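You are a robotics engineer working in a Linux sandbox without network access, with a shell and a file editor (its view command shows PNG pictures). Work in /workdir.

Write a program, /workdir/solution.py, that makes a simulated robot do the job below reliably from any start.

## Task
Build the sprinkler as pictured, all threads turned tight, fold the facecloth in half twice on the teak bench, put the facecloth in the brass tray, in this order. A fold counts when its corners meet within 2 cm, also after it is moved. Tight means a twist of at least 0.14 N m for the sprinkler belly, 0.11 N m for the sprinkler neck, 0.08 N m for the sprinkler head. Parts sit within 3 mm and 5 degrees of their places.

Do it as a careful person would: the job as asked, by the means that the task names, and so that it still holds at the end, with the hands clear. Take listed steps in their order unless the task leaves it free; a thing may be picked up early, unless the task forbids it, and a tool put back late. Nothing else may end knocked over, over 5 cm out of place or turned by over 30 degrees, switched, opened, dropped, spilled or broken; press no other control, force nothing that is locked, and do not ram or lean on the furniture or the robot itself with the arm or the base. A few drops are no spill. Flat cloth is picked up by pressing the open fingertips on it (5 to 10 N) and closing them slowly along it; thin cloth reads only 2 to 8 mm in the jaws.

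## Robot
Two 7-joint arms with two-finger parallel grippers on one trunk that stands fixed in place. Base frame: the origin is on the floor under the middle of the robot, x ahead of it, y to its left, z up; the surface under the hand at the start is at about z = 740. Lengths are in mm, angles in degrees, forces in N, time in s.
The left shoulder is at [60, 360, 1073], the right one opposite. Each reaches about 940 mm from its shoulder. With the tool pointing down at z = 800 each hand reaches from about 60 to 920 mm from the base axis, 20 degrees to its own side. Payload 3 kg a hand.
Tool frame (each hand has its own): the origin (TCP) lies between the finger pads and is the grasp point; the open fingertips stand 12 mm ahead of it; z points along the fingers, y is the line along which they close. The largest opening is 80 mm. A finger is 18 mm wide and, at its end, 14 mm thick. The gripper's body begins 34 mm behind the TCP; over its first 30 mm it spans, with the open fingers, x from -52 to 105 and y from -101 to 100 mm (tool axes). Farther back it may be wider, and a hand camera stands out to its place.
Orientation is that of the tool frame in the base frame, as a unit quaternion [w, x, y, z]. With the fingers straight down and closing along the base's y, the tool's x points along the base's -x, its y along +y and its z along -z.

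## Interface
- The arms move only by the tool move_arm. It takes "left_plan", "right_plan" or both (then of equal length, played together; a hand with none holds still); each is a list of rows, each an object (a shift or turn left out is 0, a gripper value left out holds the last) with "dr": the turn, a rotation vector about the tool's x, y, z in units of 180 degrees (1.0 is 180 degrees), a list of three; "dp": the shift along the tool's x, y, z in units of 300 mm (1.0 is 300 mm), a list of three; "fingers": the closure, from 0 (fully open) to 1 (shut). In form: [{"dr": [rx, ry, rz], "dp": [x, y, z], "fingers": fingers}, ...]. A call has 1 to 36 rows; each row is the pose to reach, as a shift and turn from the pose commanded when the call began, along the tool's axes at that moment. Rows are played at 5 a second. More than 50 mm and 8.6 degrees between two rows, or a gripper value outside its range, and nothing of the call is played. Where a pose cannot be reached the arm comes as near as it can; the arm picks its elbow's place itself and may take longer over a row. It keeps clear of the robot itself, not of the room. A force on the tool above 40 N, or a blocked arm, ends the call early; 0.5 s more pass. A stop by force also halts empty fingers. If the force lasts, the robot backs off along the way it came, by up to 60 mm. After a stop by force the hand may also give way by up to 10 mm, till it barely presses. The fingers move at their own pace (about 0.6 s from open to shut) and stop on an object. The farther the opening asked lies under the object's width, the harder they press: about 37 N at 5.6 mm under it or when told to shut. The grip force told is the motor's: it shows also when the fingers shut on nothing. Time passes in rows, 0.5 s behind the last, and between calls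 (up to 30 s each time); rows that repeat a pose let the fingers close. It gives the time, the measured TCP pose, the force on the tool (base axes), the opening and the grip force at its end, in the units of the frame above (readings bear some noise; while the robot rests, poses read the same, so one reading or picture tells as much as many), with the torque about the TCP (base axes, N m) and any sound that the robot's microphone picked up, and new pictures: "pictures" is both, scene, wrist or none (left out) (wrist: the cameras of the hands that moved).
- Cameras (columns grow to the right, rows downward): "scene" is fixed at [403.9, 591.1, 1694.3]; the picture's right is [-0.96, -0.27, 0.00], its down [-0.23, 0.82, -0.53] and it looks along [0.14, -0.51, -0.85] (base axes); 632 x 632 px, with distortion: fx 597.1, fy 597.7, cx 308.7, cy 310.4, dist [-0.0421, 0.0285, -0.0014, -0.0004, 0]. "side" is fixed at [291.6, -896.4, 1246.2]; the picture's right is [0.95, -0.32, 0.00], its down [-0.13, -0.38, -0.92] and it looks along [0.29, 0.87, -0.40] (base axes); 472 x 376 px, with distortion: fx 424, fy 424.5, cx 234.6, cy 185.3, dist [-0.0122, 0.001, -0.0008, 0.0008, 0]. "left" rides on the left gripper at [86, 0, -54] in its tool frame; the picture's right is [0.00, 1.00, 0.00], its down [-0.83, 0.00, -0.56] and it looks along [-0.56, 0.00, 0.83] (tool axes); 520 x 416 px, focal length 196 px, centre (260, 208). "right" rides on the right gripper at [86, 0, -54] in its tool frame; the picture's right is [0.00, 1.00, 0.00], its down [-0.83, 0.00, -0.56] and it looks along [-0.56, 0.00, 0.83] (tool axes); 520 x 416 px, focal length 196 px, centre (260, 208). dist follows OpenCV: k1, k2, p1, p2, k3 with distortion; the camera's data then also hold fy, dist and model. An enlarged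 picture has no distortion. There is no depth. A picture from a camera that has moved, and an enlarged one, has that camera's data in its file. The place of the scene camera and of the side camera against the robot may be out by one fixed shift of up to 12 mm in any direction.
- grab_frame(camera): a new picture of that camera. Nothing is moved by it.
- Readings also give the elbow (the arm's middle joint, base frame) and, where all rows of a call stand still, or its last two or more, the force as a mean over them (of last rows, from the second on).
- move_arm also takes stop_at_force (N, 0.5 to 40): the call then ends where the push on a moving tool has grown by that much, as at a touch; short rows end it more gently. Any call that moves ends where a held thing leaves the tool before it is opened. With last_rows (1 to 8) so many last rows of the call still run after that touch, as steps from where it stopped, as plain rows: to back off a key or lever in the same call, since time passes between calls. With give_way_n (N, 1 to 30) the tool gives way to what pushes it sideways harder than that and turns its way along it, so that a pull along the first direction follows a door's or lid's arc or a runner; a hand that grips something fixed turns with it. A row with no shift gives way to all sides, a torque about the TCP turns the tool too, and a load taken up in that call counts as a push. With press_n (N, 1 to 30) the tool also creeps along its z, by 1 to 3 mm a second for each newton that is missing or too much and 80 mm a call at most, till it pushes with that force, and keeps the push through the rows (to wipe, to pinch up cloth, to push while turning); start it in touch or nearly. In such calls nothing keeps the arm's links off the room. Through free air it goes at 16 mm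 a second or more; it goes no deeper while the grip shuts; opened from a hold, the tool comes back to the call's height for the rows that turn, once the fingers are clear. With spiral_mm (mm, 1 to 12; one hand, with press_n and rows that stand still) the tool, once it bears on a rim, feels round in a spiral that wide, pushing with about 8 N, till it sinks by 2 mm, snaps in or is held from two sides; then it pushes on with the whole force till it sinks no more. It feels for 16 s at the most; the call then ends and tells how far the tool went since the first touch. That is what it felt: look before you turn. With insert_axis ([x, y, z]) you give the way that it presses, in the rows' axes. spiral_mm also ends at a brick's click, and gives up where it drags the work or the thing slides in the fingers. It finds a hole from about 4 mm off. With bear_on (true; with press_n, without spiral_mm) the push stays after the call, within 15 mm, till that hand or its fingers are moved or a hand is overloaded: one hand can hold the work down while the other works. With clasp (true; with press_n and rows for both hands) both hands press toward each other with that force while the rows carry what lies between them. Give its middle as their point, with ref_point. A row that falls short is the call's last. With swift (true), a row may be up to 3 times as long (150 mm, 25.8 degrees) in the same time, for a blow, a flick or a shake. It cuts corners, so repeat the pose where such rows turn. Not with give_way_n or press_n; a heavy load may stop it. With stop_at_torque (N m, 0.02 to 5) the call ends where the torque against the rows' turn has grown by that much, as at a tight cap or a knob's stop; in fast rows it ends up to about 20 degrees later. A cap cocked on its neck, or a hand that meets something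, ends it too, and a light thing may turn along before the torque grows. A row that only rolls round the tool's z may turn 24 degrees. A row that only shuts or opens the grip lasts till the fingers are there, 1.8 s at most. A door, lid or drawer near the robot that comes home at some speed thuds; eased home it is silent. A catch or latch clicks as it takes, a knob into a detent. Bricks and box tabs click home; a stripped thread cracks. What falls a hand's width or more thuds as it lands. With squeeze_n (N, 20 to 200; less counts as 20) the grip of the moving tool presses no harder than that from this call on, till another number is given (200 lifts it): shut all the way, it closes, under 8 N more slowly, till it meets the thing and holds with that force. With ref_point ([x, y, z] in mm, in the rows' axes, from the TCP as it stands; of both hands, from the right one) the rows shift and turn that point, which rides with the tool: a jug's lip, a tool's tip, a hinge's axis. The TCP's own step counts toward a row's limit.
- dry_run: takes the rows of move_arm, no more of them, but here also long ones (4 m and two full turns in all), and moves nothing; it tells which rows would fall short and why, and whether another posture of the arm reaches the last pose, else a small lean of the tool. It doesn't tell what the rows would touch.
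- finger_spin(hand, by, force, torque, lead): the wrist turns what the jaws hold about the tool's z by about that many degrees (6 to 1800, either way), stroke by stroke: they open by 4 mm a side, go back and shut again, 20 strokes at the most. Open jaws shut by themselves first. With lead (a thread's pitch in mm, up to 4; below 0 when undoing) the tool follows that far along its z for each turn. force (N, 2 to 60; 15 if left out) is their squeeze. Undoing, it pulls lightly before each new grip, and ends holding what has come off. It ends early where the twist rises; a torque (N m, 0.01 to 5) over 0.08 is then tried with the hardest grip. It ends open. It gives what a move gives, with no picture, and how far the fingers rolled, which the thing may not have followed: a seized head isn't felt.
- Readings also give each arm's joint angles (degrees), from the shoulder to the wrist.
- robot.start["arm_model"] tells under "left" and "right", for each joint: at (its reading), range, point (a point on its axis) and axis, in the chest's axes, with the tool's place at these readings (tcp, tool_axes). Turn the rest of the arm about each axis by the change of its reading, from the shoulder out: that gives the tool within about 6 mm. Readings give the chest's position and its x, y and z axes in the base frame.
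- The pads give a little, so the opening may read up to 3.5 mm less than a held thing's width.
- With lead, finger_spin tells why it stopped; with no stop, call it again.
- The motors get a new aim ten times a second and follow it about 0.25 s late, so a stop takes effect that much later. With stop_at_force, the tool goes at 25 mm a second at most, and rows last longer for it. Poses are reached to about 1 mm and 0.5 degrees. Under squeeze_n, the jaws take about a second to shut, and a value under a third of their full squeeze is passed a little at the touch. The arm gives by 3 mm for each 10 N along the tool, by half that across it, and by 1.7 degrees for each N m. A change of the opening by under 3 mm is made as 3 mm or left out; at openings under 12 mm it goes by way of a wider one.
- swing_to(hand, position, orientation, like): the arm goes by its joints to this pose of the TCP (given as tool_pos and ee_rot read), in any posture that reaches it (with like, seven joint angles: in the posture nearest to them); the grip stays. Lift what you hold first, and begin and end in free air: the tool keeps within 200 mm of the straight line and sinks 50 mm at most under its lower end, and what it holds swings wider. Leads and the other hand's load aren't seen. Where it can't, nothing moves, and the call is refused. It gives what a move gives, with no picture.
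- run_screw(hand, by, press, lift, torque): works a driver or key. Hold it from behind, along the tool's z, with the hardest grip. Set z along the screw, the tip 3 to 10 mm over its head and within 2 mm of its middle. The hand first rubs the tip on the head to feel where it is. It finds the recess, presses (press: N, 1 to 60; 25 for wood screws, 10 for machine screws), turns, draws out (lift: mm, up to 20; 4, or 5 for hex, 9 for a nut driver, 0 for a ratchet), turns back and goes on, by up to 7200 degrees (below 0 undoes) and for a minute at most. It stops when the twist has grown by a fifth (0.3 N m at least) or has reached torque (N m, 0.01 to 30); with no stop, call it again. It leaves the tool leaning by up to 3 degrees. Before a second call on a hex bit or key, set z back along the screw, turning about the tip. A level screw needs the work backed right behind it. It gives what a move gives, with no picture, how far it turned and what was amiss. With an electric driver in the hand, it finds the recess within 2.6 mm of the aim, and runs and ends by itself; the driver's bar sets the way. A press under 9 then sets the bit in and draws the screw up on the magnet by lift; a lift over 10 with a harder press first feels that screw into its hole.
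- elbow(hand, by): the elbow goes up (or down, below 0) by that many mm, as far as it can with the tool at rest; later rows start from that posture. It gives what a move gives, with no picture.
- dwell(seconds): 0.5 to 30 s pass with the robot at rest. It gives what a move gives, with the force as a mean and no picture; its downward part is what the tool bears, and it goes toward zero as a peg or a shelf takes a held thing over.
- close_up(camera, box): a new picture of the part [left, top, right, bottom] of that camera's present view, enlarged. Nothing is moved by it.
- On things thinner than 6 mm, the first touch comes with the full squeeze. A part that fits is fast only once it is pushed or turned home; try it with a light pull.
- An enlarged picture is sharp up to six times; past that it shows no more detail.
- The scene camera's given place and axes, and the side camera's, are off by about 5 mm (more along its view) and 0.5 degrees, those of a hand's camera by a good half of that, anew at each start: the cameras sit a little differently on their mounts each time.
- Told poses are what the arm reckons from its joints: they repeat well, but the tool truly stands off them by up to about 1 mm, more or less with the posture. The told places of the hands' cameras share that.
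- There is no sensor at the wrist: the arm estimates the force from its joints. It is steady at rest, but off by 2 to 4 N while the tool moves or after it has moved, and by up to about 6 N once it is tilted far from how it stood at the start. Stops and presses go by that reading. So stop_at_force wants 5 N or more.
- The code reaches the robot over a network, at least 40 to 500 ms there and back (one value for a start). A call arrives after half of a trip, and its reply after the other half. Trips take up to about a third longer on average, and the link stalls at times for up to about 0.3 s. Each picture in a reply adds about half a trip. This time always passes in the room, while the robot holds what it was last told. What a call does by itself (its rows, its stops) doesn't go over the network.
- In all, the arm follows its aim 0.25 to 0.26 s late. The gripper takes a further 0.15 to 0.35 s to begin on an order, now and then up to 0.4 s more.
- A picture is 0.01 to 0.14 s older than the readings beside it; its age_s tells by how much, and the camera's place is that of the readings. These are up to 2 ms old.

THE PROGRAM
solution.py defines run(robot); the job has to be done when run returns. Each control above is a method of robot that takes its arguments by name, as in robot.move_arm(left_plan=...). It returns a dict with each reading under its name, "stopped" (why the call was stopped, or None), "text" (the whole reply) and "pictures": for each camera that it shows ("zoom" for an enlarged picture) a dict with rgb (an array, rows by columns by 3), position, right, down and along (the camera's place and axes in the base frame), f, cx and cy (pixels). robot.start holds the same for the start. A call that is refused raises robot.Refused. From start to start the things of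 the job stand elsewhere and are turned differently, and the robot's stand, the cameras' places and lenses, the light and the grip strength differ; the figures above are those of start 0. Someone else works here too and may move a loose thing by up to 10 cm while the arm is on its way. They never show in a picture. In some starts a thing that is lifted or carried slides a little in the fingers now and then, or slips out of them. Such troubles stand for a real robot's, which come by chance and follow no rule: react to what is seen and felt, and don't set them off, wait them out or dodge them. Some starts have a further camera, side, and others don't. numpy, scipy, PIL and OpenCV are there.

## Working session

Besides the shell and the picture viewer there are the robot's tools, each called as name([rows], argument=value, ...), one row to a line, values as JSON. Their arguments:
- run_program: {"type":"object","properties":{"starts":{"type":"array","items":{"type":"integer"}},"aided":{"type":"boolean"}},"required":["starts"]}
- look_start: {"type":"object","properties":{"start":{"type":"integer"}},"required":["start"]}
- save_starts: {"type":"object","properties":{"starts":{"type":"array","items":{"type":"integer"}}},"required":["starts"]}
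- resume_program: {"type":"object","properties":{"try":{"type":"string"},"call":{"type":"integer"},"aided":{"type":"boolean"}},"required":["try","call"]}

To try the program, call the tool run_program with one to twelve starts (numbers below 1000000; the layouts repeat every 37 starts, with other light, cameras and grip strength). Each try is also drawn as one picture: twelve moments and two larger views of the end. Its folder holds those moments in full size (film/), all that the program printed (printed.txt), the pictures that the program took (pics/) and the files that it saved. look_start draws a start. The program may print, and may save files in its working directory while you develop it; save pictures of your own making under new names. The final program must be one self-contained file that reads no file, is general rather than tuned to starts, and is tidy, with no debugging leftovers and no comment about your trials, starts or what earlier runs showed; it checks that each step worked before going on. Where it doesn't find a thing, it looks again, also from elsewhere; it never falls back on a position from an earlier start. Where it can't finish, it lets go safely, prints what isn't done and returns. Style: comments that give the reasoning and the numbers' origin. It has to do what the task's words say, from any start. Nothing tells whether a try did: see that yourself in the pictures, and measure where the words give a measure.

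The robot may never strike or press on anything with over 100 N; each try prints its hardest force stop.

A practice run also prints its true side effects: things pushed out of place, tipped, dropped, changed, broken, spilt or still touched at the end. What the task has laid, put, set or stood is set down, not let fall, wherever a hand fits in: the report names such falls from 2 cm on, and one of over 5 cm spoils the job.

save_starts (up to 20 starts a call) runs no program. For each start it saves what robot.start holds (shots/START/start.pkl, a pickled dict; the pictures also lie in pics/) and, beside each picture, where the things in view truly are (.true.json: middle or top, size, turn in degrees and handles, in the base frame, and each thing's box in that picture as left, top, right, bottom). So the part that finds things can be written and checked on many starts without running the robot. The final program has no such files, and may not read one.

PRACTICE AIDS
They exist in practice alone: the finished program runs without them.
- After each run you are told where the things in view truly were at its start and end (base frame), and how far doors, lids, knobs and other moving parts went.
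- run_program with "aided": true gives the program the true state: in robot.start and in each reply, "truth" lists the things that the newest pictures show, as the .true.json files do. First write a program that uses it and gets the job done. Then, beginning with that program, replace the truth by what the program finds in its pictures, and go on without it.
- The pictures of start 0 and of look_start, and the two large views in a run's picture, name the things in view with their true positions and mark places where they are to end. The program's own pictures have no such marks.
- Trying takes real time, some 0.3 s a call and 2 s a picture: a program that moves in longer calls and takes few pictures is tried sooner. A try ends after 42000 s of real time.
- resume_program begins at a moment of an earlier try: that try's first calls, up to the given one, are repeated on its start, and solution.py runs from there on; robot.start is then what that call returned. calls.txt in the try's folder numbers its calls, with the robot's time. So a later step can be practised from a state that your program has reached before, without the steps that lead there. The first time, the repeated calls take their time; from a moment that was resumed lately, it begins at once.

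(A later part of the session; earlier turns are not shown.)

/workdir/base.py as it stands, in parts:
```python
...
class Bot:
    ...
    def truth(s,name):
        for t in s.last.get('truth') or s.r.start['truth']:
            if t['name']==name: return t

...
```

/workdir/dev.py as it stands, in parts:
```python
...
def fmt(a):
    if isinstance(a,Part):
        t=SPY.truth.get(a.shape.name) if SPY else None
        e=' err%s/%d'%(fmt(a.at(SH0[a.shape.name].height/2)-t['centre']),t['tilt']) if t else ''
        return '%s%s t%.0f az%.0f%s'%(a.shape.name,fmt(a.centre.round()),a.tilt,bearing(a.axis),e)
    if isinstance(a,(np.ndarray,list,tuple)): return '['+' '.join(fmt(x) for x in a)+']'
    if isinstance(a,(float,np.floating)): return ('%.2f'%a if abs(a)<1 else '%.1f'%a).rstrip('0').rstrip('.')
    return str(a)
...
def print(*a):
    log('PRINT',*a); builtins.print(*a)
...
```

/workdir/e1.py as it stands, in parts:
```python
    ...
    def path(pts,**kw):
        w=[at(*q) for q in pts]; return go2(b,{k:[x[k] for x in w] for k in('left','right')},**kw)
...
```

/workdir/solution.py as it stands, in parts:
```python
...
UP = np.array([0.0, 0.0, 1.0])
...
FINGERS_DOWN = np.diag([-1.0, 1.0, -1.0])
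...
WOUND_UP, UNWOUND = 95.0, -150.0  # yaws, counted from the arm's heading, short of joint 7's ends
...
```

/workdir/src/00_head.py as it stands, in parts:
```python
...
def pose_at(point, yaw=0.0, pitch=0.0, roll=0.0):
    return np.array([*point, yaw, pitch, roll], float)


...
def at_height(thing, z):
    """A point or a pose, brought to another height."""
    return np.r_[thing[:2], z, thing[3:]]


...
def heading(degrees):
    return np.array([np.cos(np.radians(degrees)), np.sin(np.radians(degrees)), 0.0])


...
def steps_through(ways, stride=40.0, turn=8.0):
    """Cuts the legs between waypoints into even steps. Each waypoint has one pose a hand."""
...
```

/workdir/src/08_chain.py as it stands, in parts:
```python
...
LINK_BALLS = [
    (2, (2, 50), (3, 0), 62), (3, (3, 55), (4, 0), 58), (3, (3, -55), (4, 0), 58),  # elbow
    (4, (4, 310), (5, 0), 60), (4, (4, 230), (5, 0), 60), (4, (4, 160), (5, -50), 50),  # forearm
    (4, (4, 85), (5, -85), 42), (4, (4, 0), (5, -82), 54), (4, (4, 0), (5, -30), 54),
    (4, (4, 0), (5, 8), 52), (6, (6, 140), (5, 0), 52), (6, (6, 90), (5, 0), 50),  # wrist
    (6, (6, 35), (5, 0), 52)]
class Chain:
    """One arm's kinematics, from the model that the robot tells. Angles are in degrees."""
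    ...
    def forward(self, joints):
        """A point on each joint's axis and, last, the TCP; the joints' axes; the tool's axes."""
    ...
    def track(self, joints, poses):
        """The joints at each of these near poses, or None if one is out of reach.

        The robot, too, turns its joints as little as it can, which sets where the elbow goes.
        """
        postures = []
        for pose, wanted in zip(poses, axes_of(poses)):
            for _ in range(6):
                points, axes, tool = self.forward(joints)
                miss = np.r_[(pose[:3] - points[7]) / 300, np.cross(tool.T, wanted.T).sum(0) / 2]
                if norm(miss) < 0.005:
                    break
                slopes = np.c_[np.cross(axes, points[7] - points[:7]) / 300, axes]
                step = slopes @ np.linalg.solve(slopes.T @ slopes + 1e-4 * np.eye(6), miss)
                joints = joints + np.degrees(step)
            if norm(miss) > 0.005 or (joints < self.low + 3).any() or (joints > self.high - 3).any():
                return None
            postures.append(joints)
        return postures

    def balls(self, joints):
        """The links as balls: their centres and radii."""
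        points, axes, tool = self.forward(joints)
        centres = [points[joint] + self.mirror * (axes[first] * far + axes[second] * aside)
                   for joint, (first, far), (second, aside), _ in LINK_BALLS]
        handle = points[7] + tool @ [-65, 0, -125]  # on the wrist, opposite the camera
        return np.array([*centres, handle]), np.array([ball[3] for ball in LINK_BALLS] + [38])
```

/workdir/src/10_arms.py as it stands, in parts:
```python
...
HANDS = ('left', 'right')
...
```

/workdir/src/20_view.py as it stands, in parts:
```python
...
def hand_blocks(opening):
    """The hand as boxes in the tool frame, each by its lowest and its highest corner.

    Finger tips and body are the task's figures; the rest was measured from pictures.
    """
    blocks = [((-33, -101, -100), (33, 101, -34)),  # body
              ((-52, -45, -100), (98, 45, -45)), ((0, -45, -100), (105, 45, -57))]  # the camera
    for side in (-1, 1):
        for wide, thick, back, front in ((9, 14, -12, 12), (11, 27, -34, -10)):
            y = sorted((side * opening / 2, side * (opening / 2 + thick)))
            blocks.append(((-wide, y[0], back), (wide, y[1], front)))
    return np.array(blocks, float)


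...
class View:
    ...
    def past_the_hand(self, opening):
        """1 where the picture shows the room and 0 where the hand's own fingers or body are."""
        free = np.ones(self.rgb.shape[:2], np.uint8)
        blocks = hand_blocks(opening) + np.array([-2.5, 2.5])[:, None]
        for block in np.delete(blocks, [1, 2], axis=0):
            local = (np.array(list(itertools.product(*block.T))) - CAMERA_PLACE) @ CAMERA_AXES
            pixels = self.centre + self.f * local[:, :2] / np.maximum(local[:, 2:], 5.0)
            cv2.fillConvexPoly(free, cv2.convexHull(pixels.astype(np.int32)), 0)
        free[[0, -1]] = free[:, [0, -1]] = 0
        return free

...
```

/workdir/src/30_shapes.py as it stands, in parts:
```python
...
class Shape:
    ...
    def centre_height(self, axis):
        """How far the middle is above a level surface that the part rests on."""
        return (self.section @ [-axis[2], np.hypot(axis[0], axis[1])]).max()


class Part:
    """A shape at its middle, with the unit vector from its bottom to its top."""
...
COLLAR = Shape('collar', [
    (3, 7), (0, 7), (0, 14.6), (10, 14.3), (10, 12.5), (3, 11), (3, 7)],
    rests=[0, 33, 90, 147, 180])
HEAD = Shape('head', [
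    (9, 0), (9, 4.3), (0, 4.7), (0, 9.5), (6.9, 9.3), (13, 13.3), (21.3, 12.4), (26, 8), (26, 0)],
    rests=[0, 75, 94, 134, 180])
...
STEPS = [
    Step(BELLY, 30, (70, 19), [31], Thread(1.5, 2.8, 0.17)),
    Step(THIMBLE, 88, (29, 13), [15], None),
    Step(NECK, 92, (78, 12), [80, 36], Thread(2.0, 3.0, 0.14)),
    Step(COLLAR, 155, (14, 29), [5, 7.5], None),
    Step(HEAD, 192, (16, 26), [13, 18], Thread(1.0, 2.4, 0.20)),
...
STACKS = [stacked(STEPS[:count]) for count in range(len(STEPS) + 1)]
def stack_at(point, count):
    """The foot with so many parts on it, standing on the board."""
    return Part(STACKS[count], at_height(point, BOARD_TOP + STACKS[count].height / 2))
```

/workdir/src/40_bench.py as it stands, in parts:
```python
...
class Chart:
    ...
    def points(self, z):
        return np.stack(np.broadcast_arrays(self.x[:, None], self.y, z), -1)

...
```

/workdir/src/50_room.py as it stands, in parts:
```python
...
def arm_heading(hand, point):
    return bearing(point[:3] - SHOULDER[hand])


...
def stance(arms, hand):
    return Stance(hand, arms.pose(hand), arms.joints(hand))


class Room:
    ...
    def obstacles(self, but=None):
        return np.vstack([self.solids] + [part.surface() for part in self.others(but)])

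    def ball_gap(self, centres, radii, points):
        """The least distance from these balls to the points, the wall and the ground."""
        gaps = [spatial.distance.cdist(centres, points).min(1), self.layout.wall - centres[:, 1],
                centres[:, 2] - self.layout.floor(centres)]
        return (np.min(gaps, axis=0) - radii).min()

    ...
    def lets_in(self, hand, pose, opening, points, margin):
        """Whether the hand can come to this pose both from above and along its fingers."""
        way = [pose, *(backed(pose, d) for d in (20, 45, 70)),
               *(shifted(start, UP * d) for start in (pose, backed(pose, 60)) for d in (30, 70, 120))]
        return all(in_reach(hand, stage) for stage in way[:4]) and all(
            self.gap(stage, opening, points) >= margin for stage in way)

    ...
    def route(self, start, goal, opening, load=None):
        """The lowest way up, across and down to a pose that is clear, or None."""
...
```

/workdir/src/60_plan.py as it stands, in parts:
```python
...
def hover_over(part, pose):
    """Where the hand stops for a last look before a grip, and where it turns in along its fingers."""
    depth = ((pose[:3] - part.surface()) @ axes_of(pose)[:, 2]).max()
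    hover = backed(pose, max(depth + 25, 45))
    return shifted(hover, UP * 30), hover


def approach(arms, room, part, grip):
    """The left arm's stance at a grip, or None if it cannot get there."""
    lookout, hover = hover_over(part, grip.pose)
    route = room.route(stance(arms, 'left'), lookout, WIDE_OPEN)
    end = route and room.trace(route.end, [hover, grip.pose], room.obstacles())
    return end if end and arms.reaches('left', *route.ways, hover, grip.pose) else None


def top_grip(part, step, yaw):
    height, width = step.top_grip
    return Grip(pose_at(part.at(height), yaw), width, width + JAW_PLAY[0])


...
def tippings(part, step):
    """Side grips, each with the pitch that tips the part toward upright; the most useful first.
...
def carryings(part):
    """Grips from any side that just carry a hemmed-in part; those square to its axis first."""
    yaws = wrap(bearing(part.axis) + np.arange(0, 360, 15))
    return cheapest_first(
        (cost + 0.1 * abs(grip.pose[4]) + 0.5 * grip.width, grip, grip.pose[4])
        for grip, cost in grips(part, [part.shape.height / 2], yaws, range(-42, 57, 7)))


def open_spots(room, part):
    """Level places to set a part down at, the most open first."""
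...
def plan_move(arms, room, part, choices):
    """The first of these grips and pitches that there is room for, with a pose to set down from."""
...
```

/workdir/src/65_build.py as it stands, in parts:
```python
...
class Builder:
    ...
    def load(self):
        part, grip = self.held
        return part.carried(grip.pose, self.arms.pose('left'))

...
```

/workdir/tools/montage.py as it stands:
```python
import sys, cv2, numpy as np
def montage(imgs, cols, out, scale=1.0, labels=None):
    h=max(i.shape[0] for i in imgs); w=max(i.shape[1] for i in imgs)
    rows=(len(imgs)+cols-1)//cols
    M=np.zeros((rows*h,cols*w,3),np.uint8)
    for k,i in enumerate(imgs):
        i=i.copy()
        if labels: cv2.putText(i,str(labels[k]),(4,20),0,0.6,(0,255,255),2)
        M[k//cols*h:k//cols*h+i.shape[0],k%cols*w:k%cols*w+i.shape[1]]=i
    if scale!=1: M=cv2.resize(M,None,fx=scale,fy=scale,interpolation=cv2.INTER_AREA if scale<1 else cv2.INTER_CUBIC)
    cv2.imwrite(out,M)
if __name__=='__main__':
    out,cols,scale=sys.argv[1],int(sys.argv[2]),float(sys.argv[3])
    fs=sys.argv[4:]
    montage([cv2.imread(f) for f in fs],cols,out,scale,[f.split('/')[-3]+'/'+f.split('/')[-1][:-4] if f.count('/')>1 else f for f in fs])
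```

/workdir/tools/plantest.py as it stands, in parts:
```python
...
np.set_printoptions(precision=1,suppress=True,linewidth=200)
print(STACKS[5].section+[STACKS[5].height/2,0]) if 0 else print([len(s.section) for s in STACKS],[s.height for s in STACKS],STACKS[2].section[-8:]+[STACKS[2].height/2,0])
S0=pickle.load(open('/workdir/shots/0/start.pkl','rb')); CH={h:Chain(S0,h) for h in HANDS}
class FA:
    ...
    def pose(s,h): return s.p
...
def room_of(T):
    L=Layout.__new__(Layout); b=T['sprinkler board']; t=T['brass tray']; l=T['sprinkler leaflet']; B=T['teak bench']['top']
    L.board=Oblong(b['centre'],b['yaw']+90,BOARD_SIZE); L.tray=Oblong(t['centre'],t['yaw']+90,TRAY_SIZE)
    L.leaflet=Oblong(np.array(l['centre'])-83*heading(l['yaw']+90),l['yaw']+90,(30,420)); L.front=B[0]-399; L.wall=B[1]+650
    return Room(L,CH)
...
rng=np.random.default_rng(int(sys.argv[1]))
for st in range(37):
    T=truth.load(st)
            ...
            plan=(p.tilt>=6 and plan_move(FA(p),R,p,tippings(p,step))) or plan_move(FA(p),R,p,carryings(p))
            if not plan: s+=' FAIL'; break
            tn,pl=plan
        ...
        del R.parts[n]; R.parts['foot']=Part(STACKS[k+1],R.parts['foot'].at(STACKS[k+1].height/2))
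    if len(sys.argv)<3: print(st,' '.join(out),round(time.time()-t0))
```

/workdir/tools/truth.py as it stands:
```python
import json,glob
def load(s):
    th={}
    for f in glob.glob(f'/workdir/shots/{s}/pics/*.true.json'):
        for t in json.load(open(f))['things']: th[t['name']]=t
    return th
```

```bash
cd /workdir && cat > tools/t3.py <<'E'
exec(open('/workdir/tools/env.py').read())
np.set_printoptions(precision=0,suppress=True,linewidth=200)
S0=pickle.load(open('/workdir/shots/0/start.pkl','rb')); CH={h:Chain(S0,h) for h in HANDS}
c=CH['left']; print(c.low,c.high)
for spot in ([560,250,765],[450,300,765],[620,100,765],[380,200,765]):
  for turn in (-120,-90,-60,0,60,90):
    s=''
    for pitch in (-60,-45,-30,45,55,62,70):
        p=pose_at(spot,arm_heading('left',np.array(spot))+turn,pitch)
        p0=pose_at(S0['left_tool_pos']); p1=np.r_[p[:2],950,p[3],0,0]; p2=at_height(p,950)
        q=c.track(c.told,steps_through([p0,p1,p2,p]))
        if not q: s+='   --  '; continue
        ce,r=c.balls(q[-1]); g=ce[:,2]-r-740
        s+=' %3.0f/%2d'%(g.min(),g.argmin())
    print(spot,turn,s)
E
python3 tools/t3.py; time python3 tools/plantest.py 1
```

```text
[-164.  -99. -164.    6. -164.  -33. -209.] [164.  99. 164. 174. 164. 179. 119.]
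[560, 250, 765] -120   40/12  68/12  90/12  29/13   5/13 -12/13 -31/13
[560, 250, 765] -90   41/12  68/12  90/12  29/13   5/13 -12/13 -31/13
[560, 250, 765] -60   41/12  68/12  90/12  29/13   5/13 -12/13 -32/13
[560, 250, 765] 0    --     --    90/12  29/13   5/13 -12/13 -31/13
[560, 250, 765] 60    --     --     --    29/13   5/13 -12/13 -32/13
[560, 250, 765] 90    --     --     --    29/13   5/13 -12/13 -31/13
[450, 300, 765] -120   41/12  68/12  90/12  29/13   5/13 -12/13 -31/13
[450, 300, 765] -90   41/12  68/12  90/12  29/13   5/13 -12/13 -31/13
[450, 300, 765] -60   41/12  68/12  90/12  29/13   5/13 -12/13 -31/13
[450, 300, 765] 0    --     --     --    29/13   5/13 -12/13 -32/13
[450, 300, 765] 60    --     --     --    29/13   5/13 -12/13 -31/13
[450, 300, 765] 90    --     --     --    29/13   5/13 -12/13 -31/13
[620, 100, 765] -120   41/12  68/12  90/12  29/13   5/13 -12/13 -32/13
[620, 100, 765] -90   41/12  68/12  90/12  29/13   5/13 -12/13 -32/13
[620, 100, 765] -60   41/12  68/12  90/12  29/13   5/13 -12/13 -31/13
[620, 100, 765] 0    --     --    90/12  29/13   --     --     --  
[620, 100, 765] 60    --     --     --    29/13   5/13 -12/13 -31/13
[620, 100, 765] 90    --     --     --    29/13   5/13 -12/13 -31/13
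[380, 200, 765] -120   41/12  68/12  90/12  29/13   5/13 -12/13   --  
[380, 200, 765] -90   41/12  68/12  90/12  29/13   5/13 -12/13 -31/13
[380, 200, 765] -60   41/12  68/12  90/12  29/13   5/13 -12/13 -31/13
[380, 200, 765] 0    --     --     --    29/13   5/13 -12/13 -32/13
[380, 200, 765] 60    --     --     --    29/13   5/13 -12/13 -31/13
[380, 200, 765] 90    --     --     --    29/13   5/13 -12/13 -31/13
[15, 24, 26, 36, 42, 46] [np.float64(38.0), np.float64(102.0), np.float64(112.0), np.float64(200.0), np.float64(200.0), np.float64(218.0)] [[ 86.6  10.5]
 [101.6   9.5]
 [102.    9.9]
 [104.    9.9]
 [104.    8.2]
 [105.3   6.9]
 [112.    6.6]
 [112.    0. ]]
0 belly99>(0,0,w58+14)99>(52,-39,w58+14)8 1
1 belly99>(44,-40,w58+14)15 thimble76>(0,0,w26+14)76>(-32,44,w20+14)0 neck96>(-14,-14,w21+14)96>(36,-58,w12+14)0 4
2 incomplete
3 belly99>(52,-39,w58+14)8 neck96>(36,-52,w12+14)8 collar27>(24,-3,w29+14)0 3
4 belly99>(44,-40,w58+14)15 neck96>(21,21,w21+14)96>(-32,54,w26+14)8 head134>(36,-22,w27+14)76>(32,-35,w27+14)8 5
5 belly99>(0,0,w58+14)99>(52,-39,w58+14)8 neck96>(32,-56,w12+14)8 collar0>(7,7,w29+14)0 head0>(21,21,w27+14)0 10
6 belly102>(48,-39,w58+14)15 neck96>(7,7,w17+14)96>(36,-58,w12+14)0 collar25>(12,37,w29+14)0 head0>(-14,-14,w27+14)0 9
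7 belly99>(44,-40,w58+14)15 neck96>(-7,-7,w21+14)96>(40,-54,w12+14)0 4
8 belly99>(0,0,w58+14)99>(-36,48,w58+14)15 thimble180>(21,21,w20+14)180>(-32,36,w20+14)112>(-16,18,w20+14)76>(-32,44,w20+14)0 neck96>(40,-56,w12+14)0 collar0>(14,14,w29+14)0 head180>(48,-32,w27+14)100>(44,-35,w27+14)15 14
9 belly99>(-36,48,w58+14)15 neck96>(0,0,w25+14)96>(40,-54,w12+14)0 collar32>(24,-8,w29+14)0 head2 4
10 belly99>(36,-48,w58+14)15 neck96>(-7,-7,w17+14)96>(36,-58,w12+14)0 collar0>(-21,-21,w29+14)0 5
11 belly99>(52,-39,w58+14)8 thimble76>(36,-32,w20+14)8 neck96>(48,-40,w22+14)8 collar0 FAIL head94>(42,42,w27+14)94>(-32,47,w27+14)15 8
12 belly99>(44,-40,w58+14)15 thimble0>(7,7,w20+14)0 neck96>(-28,-28,w27+14)96>(44,-50,w20+14)0 collar23>(-24,-1,w29+14)0 9
13 thimble76>(-20,48,w20+7)8 neck96>(48,-40,w22+14)8 head0>(14,14,w27+14)0 3
14 belly99>(0,0,w58+14)99>(0,0,w58+14)99>(52,-39,w58+14)8 thimble76>(0,0,w21+14)76>(44,-32,w20+14)0 neck96>(-32,56,w21+14)8 collar0>(-7,-7,w29+14)0 head0>(7,7,w27+14)0 11
15 belly99>(44,-40,w58+14)15 thimble0>(14,14,w20+14)0 neck96>(0,0,w21+14)96>(44,-50,w20+14)0 collar0>(21,21,w29+14)0 head75>(-32,43,w27+14)0 5
16 belly99>(52,-39,w58+14)8 thimble0>(7,7,w20+14)0 neck91>(-14,-14,w21+14)91>(40,-54,w12+14)0 head180>(48,-32,w27+14)100>(0,0,w27+14)94>(0,0,w27+14)94>(0,0,w27+14)94>(0,0,w27+14)94 LOOP 14
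17 belly99>(52,-39,w58+14)8 thimble0>(21,21,w20+14)0 neck96>(-14,-14,w25+14)96>(36,-58,w12+14)0 head0>(14,14,w27+14)0 7
18 incomplete
19 belly99>(52,-39,w58+14)8 neck96>(0,0,w21+14)96>(36,-58,w12+14)0 4
20 thimble0>(0,0,w20+14)0 neck96>(-7,-7,w17+14)96>(40,-54,w12+14)0 collar0>(14,14,w29+14)0 head0>(7,7,w27+14)0 8
21 belly99>(0,0,w58+14)99>(44,-40,w58+14)15 neck94>(21,21,w21+14)94>(36,-58,w12+14)0 collar0 FAIL 8
22 belly99>(0,0,w58+14)99>(-36,48,w58+14)15 neck96>(48,-48,w12+14)0 5
23 belly99>(0,0,w58+14)99>(44,-40,w58+14)15 thimble76 FAIL neck96>(0,0,w21+14)96>(40,-54,w12+14)0 collar0>(-21,-21,w29+14)0 head180>(36,-32,w27+14)112>(0,0,w27+14)94>(0,0,w27+14)94>(0,0,w27+14)94>(0,0,w27+14)94 LOOP 11
24 belly99>(36,-48,w58+14)15 neck96>(-32,49,w26+14)15 collar0>(-14,-14,w29+14)0 5
25 thimble0>(14,14,w20+14)0 neck96>(24,-57,w12+14)15 head0>(7,7,w27+14)0 6
26 belly99>(48,-43,w58+14)8 thimble0>(7,7,w20+14)0 neck96>(48,-40,w22+14)8 collar45 FAIL head0>(7,7,w27+14)0 8
27 collar0>(0,0,w29+14)0 head0>(7,7,w27+14)0 4
28 belly99>(52,-39,w58+14)8 neck96>(48,-40,w22+14)8 head180>(-8,47,w27+14)125>(36,-22,w27+14)76>(32,-35,w27+14)8 6
29 neck96>(0,0,w21+14)96>(40,-54,w12+14)0 collar33>(4,37,w29+14)0 2
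30 belly99>(40,-44,w58+14)15 thimble0>(28,28,w20+14)0 neck96>(-28,53,w26+14)15 collar0>(21,21,w29+14)0 7
31 belly99>(36,-48,w58+14)15 1
32 belly99>(44,-40,w58+14)15 thimble0>(-21,-21,w20+14)0 head0>(7,7,w27+14)0 5
33 belly99>(-36,48,w58+14)15 neck96>(48,-48,w12+14)0 3
34 belly99>(48,-43,w58+14)8 neck96>(-14,-14,w21+14)96>(44,-50,w20+14)0 collar46>(44,-2,w29+14)0 head75>(-32,43,w27+14)0 4
35 belly99>(-32,52,w58+14)15 thimble76>(0,0,w26+14)76>(-32,44,w20+14)0 neck96>(0,0,w21+14)96>(44,-50,w20+14)0 collar27>(-28,-1,w29+14)0 head180>(-32,48,w27+14)100>(0,0,w27+14)94>(0,0,w27+14)94>(0,0,w27+14)94>(0,0,w27+14)94 LOOP 14
36 belly99>(36,-48,w58+14)15 neck96>(21,21,w25+14)96>(-32,54,w26+14)8 4
real	3m42.456s
user	3m42.566s
sys	0m0.060s
```

```bash
cd /workdir && cat > tools/t4.py <<'E'
exec(open('/workdir/tools/env.py').read())
np.set_printoptions(precision=0,suppress=True,linewidth=200)
for d in sorted(glob.glob('runs/02[34]*')):
    if not os.path.exists(d+'/moves.pkl'): continue
    S,M=pickle.load(open(d+'/moves.pkl','rb')); c=Chain(S,'left'); best=[]
    for n,name,kw,r in M:
        if r.get('left_joint angles') is None: continue
        ce,ra=c.balls(np.array(r['left_joint angles'])); w,x,y,z=r['left_ee_rot']
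        yaw,pitch,roll=(Rotation.from_quat([x,y,z,w])*Rotation.from_matrix(FINGERS_DOWN)).as_euler('ZYX',degrees=True)
        best.append((round(ce[13,2]-ra[13]-740),n,round(pitch),np.array(r['left_tool_pos']),ce[13],r['stopped']))
    best.sort(key=lambda b:b[0]); print(d,best[0])
E
python3 tools/t4.py; ls v | tail -30
```

```text
a.png
b.png
fing.png
leaf.png
p1.txt
p2.txt
p_belly.png
p_collar.png
p_foot.png
p_head.png
p_neck.png
p_thimble.png
parts.png
parts_11.pkl
parts_13.pkl
parts_14.pkl
parts_15.pkl
parts_18.pkl
parts_2.pkl
parts_23.pkl
parts_26.pkl
parts_27.pkl
parts_3.pkl
parts_35.pkl
parts_4.pkl
parts_7.pkl
parts_8.pkl
parts_9.pkl
```

```bash
cd /workdir && ls runs | tail -22; ls runs/024_start8 | head; grep -h "move \[" runs/02[34]*/log.txt | cut -c1-170 | head -50
```

```text
022_start124
022_start125
022_start126
022_start129
022_start134
022_start146
023_start14
023_start26
023_start27
023_start3
023_start4
023_start7
024_start1
024_start11
024_start16
024_start23
024_start34
024_start4
024_start8
024_start9
025_start23
025_start26
calls.txt
film
film.png
log.txt
pics
printed.txt
shots.pkl
solution.py
  70 #41   move [[[651.9 330.8 775.7 -25.5 0 0] 57.5 71.5] [529 627 768.2 -60.3 0 0]]
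 113 #66   move [[[530.6 626.5 769.8 -60.8 60 0] 58 72] [529 622.6 776.5 89.7 -38.5 0]]
 302 #183   move [[[470.7 440.8 758.1 89.3 52 0] 19.8 33.8] [525.8 564.7 759 -67.2 -23.9 0]]
 412 #248   move [[[537.1 335.6 767.4 -40.9 -7 0] 17.2 31.2] [526.4 563.3 757.6 -67.2 -7 0]]
 458 #273   move [[[518.8 572.5 760.1 -64.8 48 0] 24.8 38.8] [525.3 565.9 777 -67.2 -40.5 0]]
  72 #41   move [[[562.9 368.5 776.9 -44.2 -36 0] 58 72] [464 557.5 771 -63.9 62.3 0]]
  73 #41   move [[[475.1 317.9 776.5 -40.5 -36 0] 58 72] [501 437 771 99.9 62.5 0]]
 331 #197   move [[[521.6 204.2 768.9 -141.9 -14 0] 20.6 34.6] [500.6 473.6 758.1 -75.7 -14 0]]
 382 #222   move [[[496.6 490.8 760.6 -75.5 48 0] 24.8 38.8] [498.6 481.4 777 -75.7 -40.4 0]]
 655 #380   move [[[278.2 412.4 762.9 95 56 0] 26.5 40.5] [499.3 446.7 757.8 -80.1 -31.8 0]]
 702 #405   move [[[500.1 432.8 759.5 100.1 -20 0] 26.6 40.6] [500 442.8 761.8 99.9 57.1 0]]
  67 #43   move [[[525.4 312.1 776.2 -17.8 44 0] 58 72] [500.4 571.7 774.3 -64.5 -39.4 0]]
 175 #113   move [[[381.2 723.7 771.2 -83.4 -12 0] 58 72] [432.3 671.7 775.8 -49.5 68.4 0]]
 231 #148   move [[[380.9 723.7 771.6 -83.2 -12 0] 58 72] [432.3 671.7 775.8 -49.5 69 0]]
 286 #183   move [[[380.7 723.9 770.8 -83.3 -12 0] 58 72] [434.2 671.7 775.8 -49.6 68.4 0]]
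  71 #41   move [[[590.3 237.5 782.8 -105.1 -36 0] 58 72] [481.3 521.2 774.2 -68.3 62.6 0]]
 313 #203   move [[[495.1 245.5 768.7 -149.5 -14 0] 20.6 34.6] [478.4 528.6 758.2 -68.3 -14 0]]
 360 #228   move [[[489 503.3 756.1 -68.5 52 0] 17.8 31.8] [478 520 818.7 81.7 -43.9 0]]
 537 #344   move [[[441.1 325.9 761.8 91.8 40 0] 28.8 42.8] [478.9 527.1 756.5 -68.3 -0.95 0]]
 645 #410   move [[[574.7 342.8 758.4 -92.7 -32 0] 26.6 40.6] [513.7 391.8 763.1 93.4 43.7 0]]
  71 #41   move [[[499.6 198.6 782.1 -33.3 40 0] 58 72] [479.9 501 779.4 79.2 -43.2 0]]
 316 #199   move [[[569.4 134.3 769.6 -33.9 21 0] 20.6 34.6] [482.1 504 759.7 -70.8 21 0]]
 456 #288   move [[[488.8 487.9 759.8 -71.8 -24 0] 24.8 38.8] [483.9 498.8 774.1 -70.8 64.7 0]]
  67 #41   move [[[572.1 251.4 782.1 65.2 -40 0] 58 72] [481.5 548.6 774.6 -65.2 58.8 0]]
 242 #160   move [[[303.7 347.1 758.8 -105 52 0] 19.8 33.8] [476.7 558.9 756.6 -65.2 -15.8 0]]
 334 #220   move [[[478.1 556.2 759.1 -65.4 52 0] 19.8 33.8] [475.5 561.5 759.1 -65.2 -23.3 0]]
 449 #301   move [[[477 152.2 765.9 -38 52 0] 17.8 31.8] [478.4 546.9 818.7 84.8 -43.9 0]]
 738 #500   move [[[299.7 165 759.1 -180 -28 0] 26.5 40.5] [483.3 515.5 758 -39.2 51.9 0]]
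 792 #525   move [[[471.7 525 759.9 -40.2 -32 0] 26.6 40.6] [484.4 514.6 763.9 -39.2 58.1 0]]
  69 #41   move [[[701.8 212.5 775.7 7.4 0 0] 59.9 73.9] [578.5 486.2 768.2 -75.7 0 0]]
 109 #66   move [[[576.5 496 766.4 89.7 -36 0] 58 72] [577 492 771 -75.7 62.3 0]]
 345 #223   move [[[694.4 150.4 768.5 -51.3 7 0] 24.5 38.5] [577.1 421.2 758.2 -83.2 7 0]]
 388 #248   move [[[571 440.4 760.1 -77.4 48 0] 24.8 38.8] [575.8 431.6 777 -83.2 -40.3 0]]
 459 #294   move [[[580.5 391.2 760.2 -81.2 48 0] 24.8 38.8] [575.8 431.6 777 -83.2 -40.2 0]]
 519 #336   move [[[580.5 391.1 760.2 -81.2 48 0] 24.8 38.8] [577.9 431.6 777 -83.2 -40.2 0]]
 578 #378   move [[[580.6 391.3 760.1 -81.2 48 0] 24.8 38.8] [577.8 432.1 777 -83.1 -40.2 0]]
```

```bash
cd /workdir && for d in runs/02[34]*; do awk -v d=$d '/move \[/{m=$0} /set down/{ split(m,a,"["); print d, a[5], $0}' $d/log.txt; done | sed 's/runs.//' | cut -c1-150 | awk '{ if ($6+0>50 || $6+0<-43) print}'
```

```text
024_start11 464 557.5 771 -63.9 62.3 0]]   99 #52   set down [-0.1 0.4 1.4 0.61 0.04 0.48] 55.5
024_start16 501 437 771 99.9 62.5 0]]  104 #52   set down [-0.5 0.8 3.3 0.1 -0.01 -0.1] 55.7
024_start16 500 442.8 761.8 99.9 57.1 0]]  727 #416   set down [0.11 -0.39 -0.6 0.34 0.13 0.32] 24.6
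024_start34 481.3 521.2 774.2 -68.3 62.6 0]]   98 #52   set down [-0.3 0.27 1.7 -0.36 0 -0.46] 55.5
024_start34 478 520 818.7 81.7 -43.9 0]]  389 #239   set down [-0.38 0.22 1.3 -0.12 0.09 0.23] 11.4
024_start4 479.9 501 779.4 79.2 -43.2 0]]   97 #52   set down [-0.06 -0.02 1.1 -0.14 0.44 -0.01] 55.2
024_start4 483.9 498.8 774.1 -70.8 64.7 0]]  479 #299   set down [-0.26 0.6 0.76 0.29 0.05 0.72] 22.4
024_start8 481.5 548.6 774.6 -65.2 58.8 0]]   91 #52   set down [-1 0.13 0.27 0.46 0.04 0.49] 55.2
024_start8 478.4 546.9 818.7 84.8 -43.9 0]]  476 #312   set down [-0.26 0.77 -0.12 -0.31 -0.02 0.1] 11.5
024_start8 483.3 515.5 758 -39.2 51.9 0]]  773 #511   set down [-0.07 0.68 0.42 0 -0.07 0.31] 24.5
024_start8 484.4 514.6 763.9 -39.2 58.1 0]]  818 #536   set down [0.02 0.09 0.49 -0.15 0.64 -0.16] 23.9
024_start9 577 492 771 -75.7 62.3 0]]  135 #77   set down [0.2 -0.4 0.8 -0.27 -0.34 0.2] 55.5
```

```bash
cd /workdir && python3 - <<'E'
import re
p='src/20_view.py'; s=open(p).read()
s=s.replace("""              ((-52, -45, -100), (98, 45, -45)), ((0, -45, -100), (105, 45, -57))]  # the camera
""","""              ((-52, -45, -100), (98, 45, -45)), ((0, -45, -100), (105, 45, -57)),  # the camera
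              ((-86, -24, -158), (0, 24, -105))]  # the handle on the wrist
""")
s=s.replace("np.delete(blocks, [1, 2], axis=0)","np.delete(blocks, [1, 2, 3], axis=0)")
open(p,'w').write(s)
p='src/08_chain.py'; s=open(p).read()
s=s.replace("""        points, axes, tool = self.forward(joints)
        centres = [""","""        points, axes, _ = self.forward(joints)
        centres = [""")
s=s.replace("""        handle = points[7] + tool @ [-65, 0, -125]  # on the wrist, opposite the camera
        return np.array([*centres, handle]), np.array([ball[3] for ball in LINK_BALLS] + [38])
""","""        return np.array(centres), np.array([ball[3] for ball in LINK_BALLS])
""")
open(p,'w').write(s)
p='tools/plantest.py'; s=open(p).read()
s=s.replace("for st in range(37):","for st in (map(int,sys.argv[2].split(',')) if len(sys.argv)>2 else range(37)):").replace("if len(sys.argv)<3: print","print")
s=s.replace("print(STACKS[5].section+[STACKS[5].height/2,0]) if 0 else print([len(s.section) for s in STACKS],[s.height for s in STACKS],STACKS[2].section[-8:]+[STACKS[2].height/2,0])\n","")
s=s.replace("s+=' FAIL'; break","s+=' FAIL'+fmt(p.centre); break")
open(p,'w').write(s)
E
(python3 tools/plantest.py 1 0,1,3,4,5,6,7,8,9,10,11,12,13,14,15,16,17 > v/p1.txt &  python3 tools/plantest.py 1 19,20,21,22,23,24,25,26,27,28,29,30,31,32,33,34,35,36 > v/p2.txt; wait); cat v/p1.txt v/p2.txt
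```

```text
0 belly99>(0,0,w58+14)99>(60,-39,w58+14)0 1
1 belly99>(52,-39,w58+14)8 thimble76>(0,0,w26+14)76>(-24,52,w20+14)0 neck96>(-14,-14,w21+14)96>(52,-42,w12+14)0 3
3 belly99>(-36,63,w58+14)0 neck96>(44,-52,w12+14)0 collar27>(24,-3,w29+14)0 2
4 belly99>(60,-39,w58+14)0 neck96>(21,21,w21+14)96>(-32,62,w26+14)0 head134>(36,-22,w27+14)76>(32,-35,w27+14)8 4
5 belly99>(0,0,w58+14)99>(60,-39,w58+14)0 neck96>(-32,64,w21+14)0 collar0>(7,7,w29+14)0 head0>(21,21,w27+14)0 8
6 belly102>(-32,62,w58+14)8 neck96>(7,7,w17+14)96>(-32,62,w26+14)0 collar25>(12,37,w29+14)0 head0>(-7,-7,w27+14)0 4
7 belly99>(-24,67,w58+14)8 neck96>(0,0,w21+14)96>(48,-46,w18+14)0 2
8 belly99>(-20,64,w58+14)15 thimble180>(21,21,w20+14)180>(-16,52,w20+14)112>(-16,18,w20+14)76>(-24,52,w20+14)0 neck96>(48,-48,w12+14)0 collar0>(14,14,w29+14)0 head180>(56,-32,w27+14)92>(52,-34,w27+14)8 8
9 belly99>(0,0,w65+14)99>(-36,63,w58+14)0 neck96>(0,0,w25+14)96>(48,-46,w12+14)0 collar32>(24,-8,w29+14)0 head2 3
10 belly99>(52,-39,w58+14)8 neck96>(-7,-7,w17+14)96>(52,-42,w12+14)0 collar0>(0,0,w29+14)0 3
11 belly99>(-36,63,w58+14)0 thimble76>(48,-28,w20+14)0 neck96>(-32,64,w21+14)0 collar0 FAIL[345 300 755] head94>(42,42,w27+14)94>(-32,54,w27+14)8 5
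12 belly99>(-36,63,w58+14)0 thimble0>(7,7,w20+14)0 neck96>(-28,-28,w27+14)96>(52,-42,w12+14)0 collar23>(-24,-1,w29+14)0 7
13 thimble76>(-20,56,w20+7)0 neck96>(-32,64,w21+14)0 head0>(14,14,w27+14)0 2
14 belly99>(-20,64,w58+14)15 thimble76>(0,0,w21+14)76>(52,-24,w20+14)0 neck96>(-32,64,w21+14)0 head0>(7,7,w27+14)0 5
15 belly99>(36,-48,w58+14)15 thimble0>(14,14,w20+14)0 neck96>(0,0,w21+14)96>(52,-42,w12+14)0 collar0>(21,21,w29+14)0 head75>(36,-31,w27+7)8 4
16 belly99>(52,-39,w58+14)8 thimble0>(7,7,w20+14)0 neck91>(-7,-7,w17+14)91>(48,-46,w18+14)0 head180>(56,-32,w27+14)92>(52,-34,w27+14)8 9
17 belly99>(-36,63,w58+14)0 thimble0>(21,21,w20+14)0 neck96>(-14,-14,w25+14)96>(52,-42,w12+14)0 head0>(14,14,w27+14)0 4
19 belly99>(40,-44,w58+14)15 neck96>(48,-40,w22+14)8 1
20 neck96>(-7,-7,w17+14)96>(48,-46,w18+14)0 collar0>(14,14,w29+14)0 head0>(7,7,w27+14)0 5
21 belly99>(-36,63,w58+14)0 neck94>(21,21,w21+14)94>(-32,62,w26+14)0 collar0>(-21,-21,w29+14)0 3
22 belly99>(-36,63,w58+14)0 neck96>(48,-48,w12+14)0 1
23 belly99>(52,-39,w58+14)8 thimble76>(21,21,w26+14)76>(52,-24,w20+14)0 neck96>(0,0,w21+14)96>(48,-46,w12+14)0 collar0 FAIL[375 349 755] head180>(56,-32,w27+14)92>(52,-34,w27+14)8 6
24 belly99>(-36,63,w58+14)0 neck96>(-32,64,w21+14)0 collar0>(-7,-7,w29+14)0 2
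25 thimble0>(14,14,w20+14)0 neck96>(40,-41,w23+14)15 head0>(7,7,w27+14)0 7
26 belly99>(52,-39,w58+14)8 thimble0>(7,7,w20+14)0 neck96>(-32,64,w21+14)0 collar45>(24,54,w29+14)15 head0>(7,7,w27+14)0 8
27 head0>(7,7,w27+14)0 3
28 belly99>(-36,63,w58+14)0 neck96>(-32,64,w21+14)0 head180>(48,-32,w27+14)100>(0,0,w27+14)94>(-24,55,w27+14)15 5
29 neck96>(0,0,w21+14)96>(48,-46,w12+14)0 collar33>(4,37,w29+14)0 2
30 belly99>(60,-39,w58+14)0 thimble0>(28,28,w20+14)0 neck96>(-28,60,w26+14)8 collar0>(-21,-21,w29+14)0 6
31 belly99>(-36,63,w58+14)0 1
32 belly99>(-20,64,w58+14)15 thimble0>(-7,-7,w20+14)0 head0>(7,7,w27+14)0 6
33 belly99>(-28,63,w58+14)8 neck96>(48,-48,w12+14)0 1
34 belly99>(-28,63,w58+14)8 neck96>(-14,-14,w21+14)96>(52,-42,w12+14)0 collar46>(44,-2,w29+14)0 head75>(0,0,w32+14)75>(-32,43,w27+14)0 5
35 belly99>(-32,59,w58+14)8 thimble76>(28,-33,w20+7)15 neck96>(-16,65,w21+14)15 collar27>(-28,-1,w29+14)0 head180>(-32,56,w26+14)92>(0,0,w27+14)94>(0,0,w27+14)94>(0,0,w27+14)94>(0,0,w27+14)94 LOOP 8
36 belly99>(-36,63,w58+14)0 neck96>(21,21,w25+14)96>(-32,62,w26+14)0 3
```

```bash
cd /workdir && cat > tools/t5.py <<'E'
src=open('/workdir/tools/plantest.py').read().split("rng=np")[0]; exec(src)
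rng=np.random.default_rng(1)
for st in (11,23):
    T=truth.load(st); R=room_of(T)
    c=np.array(T['petal collar']['centre']); R.parts['collar']=p=Part(COLLAR,c); R.parts['foot']=stack_at(np.array(T['sprinkler foot']['centre']),3)
    R.parts['head']=Part(HEAD,T['sprinkler head']['centre'])
    print(st,c,R.parts['foot'].centre,R.parts['head'].centre)
    A=FA(p); print('start',A.p,A.q)
    pts=R.obstacles('collar'); step=STEPS[3]
    for yaw in arm_heading('left',c)+np.arange(UNWOUND,WOUND_UP,20):
        g=top_grip(p,step,yaw); lo,ho=hover_over(p,g.pose)
        r=R.route(stance(A,'left'),lo,80)
        q=CH['left'].track(A.q,steps_through([A.p,lo,g.pose]))
        print(round(yaw),R.lets_in('left',g.pose,g.opening,pts,1.5),bool(r),q and q[-1], q and round(R.ball_gap(*CH['left'].balls(q[-1]),pts)))
    n=0
    for g,pitch in carryings(p):
        if R.lets_in('left',g.pose,g.opening,pts,1.5):
            n+=1
            if n%12==0: print(g.pose, bool(approach(A,R,p,g)))
    print(n)
E
python3 tools/t5.py
```

```text
11 [345. 300. 755.] [416. 247. 850.] [248. 256. 753.]
start [382.9 292.  905.   73.1   0.    0. ] [  1.1 -19.7  12.9 168.1   8.2  31.4  79.3]
-162 False False None None
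-142 False False None None
-122 False False None None
-102 False False None None
-82 False False None None
-62 False False None None
-42 False False None None
-22 False False None None
-2 False False None None
18 False False None None
38 False False None None
58 False False None None
78 False False None None
2
23 [375. 349. 755.] [429. 280. 850.] [310. 507. 753.]
start [ 389.8  348.5  905.  -147.     0.     0. ] [  17.5  -20.1  -18.3  168.   -11.8   31.6 -136.8]
-152 False False [  10.    15.2    1.6  165.4   37.3   -0.8 -177.7] 26
-132 False False None None
-112 False False None None
-92 False False None None
-72 False False None None
-52 False False None None
-32 False False None None
-12 False False None None
8 False True None None
28 False True None None
48 False True None None
68 False True [ -5.1  15.2  -2.  165.6 -35.2  -1.   96.2] 25
88 False True None None
5
```

```bash
cd /workdir && cat > tools/t5.py <<'E'
src=open('/workdir/tools/plantest.py').read().split("rng=np")[0]; exec(src)
rng=np.random.default_rng(1)
for st in (35,):
    T=truth.load(st); R=room_of(T); R.parts['foot']=stack_at(np.array(T['sprinkler foot']['centre']),4)
    print(R.parts['foot'].centre,R.layout.board.centre,R.layout.wall,R.layout.front)
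    p=Part(HEAD,[500,500,753]); sp=open_spots(R,p); print(sp[:24:2])
    for az in range(-180,180,45):
        ax=np.sin(np.radians(94))*heading(az+arm_heading('left',sp[0]))+np.cos(np.radians(94))*UP
        p=Part(HEAD,sp[0]+UP*HEAD.centre_height(ax),ax); R.parts['head']=p; A=FA(p); pts=R.obstacles('head')
        tp=tippings(p,STEPS[4]); pl=plan_move(A,R,p,tp)
        li=[(g,t) for g,t in tp if R.lets_in('left',g.pose,g.opening,pts,1.5)]
        print(az,len(tp),len(li),pl and (pl[0].pose[3:5],pl[1]), '' if pl else sorted({(round(g.pose[3]),round(g.pose[4]),round(t),bool(approach(A,R,p,g))) for g,t in li})[:12])
E
python3 tools/t5.py
```

```text
[517. 328. 850.] [538. 357. 745.] 878.0 334.0
[[529. 537. 740.]
 [529. 572. 740.]
 [564. 537. 740.]
 [459. 572. 740.]
 [494. 607. 740.]
 [459. 537. 740.]
 [564. 607. 740.]
 [599. 537. 740.]
 [459. 642. 740.]
 [599. 572. 740.]
 [424. 642. 740.]
 [599. 607. 740.]]
-180 63 31 (array([ 20.7, -28. ]), array([527.1, 541.9, 762.9, 110.7,  58. ,   0. ])) 
-135 108 41 (array([ 65.7, -28. ]), array([527.1, 541.9, 762.9, 110.7,  58. ,   0. ])) 
-90 93 18 None [(-69, 44, -35, False), (-69, 48, -31, False), (111, -24, 55, False), (111, -20, 59, False)]
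-45 45 10 (array([-24.3,  48. ]), array([526.9, 542.5, 760.2, -69.3, -31. ,   0. ])) 
0 45 12 (array([20.7, 48. ]), array([526.9, 542.5, 760.2, -69.3, -31. ,   0. ])) 
45 108 108 (array([-114.3,  -32. ]), array([527.2, 541.6, 763.3, 110.7,  54. ,   0. ])) 
90 108 108 (array([-69.3, -32. ]), array([527.2, 541.6, 763.3, 110.7,  54. ,   0. ])) 
135 63 63 (array([-24.3, -32. ]), array([527.2, 541.6, 763.3, 110.7,  54. ,   0. ])) 
```

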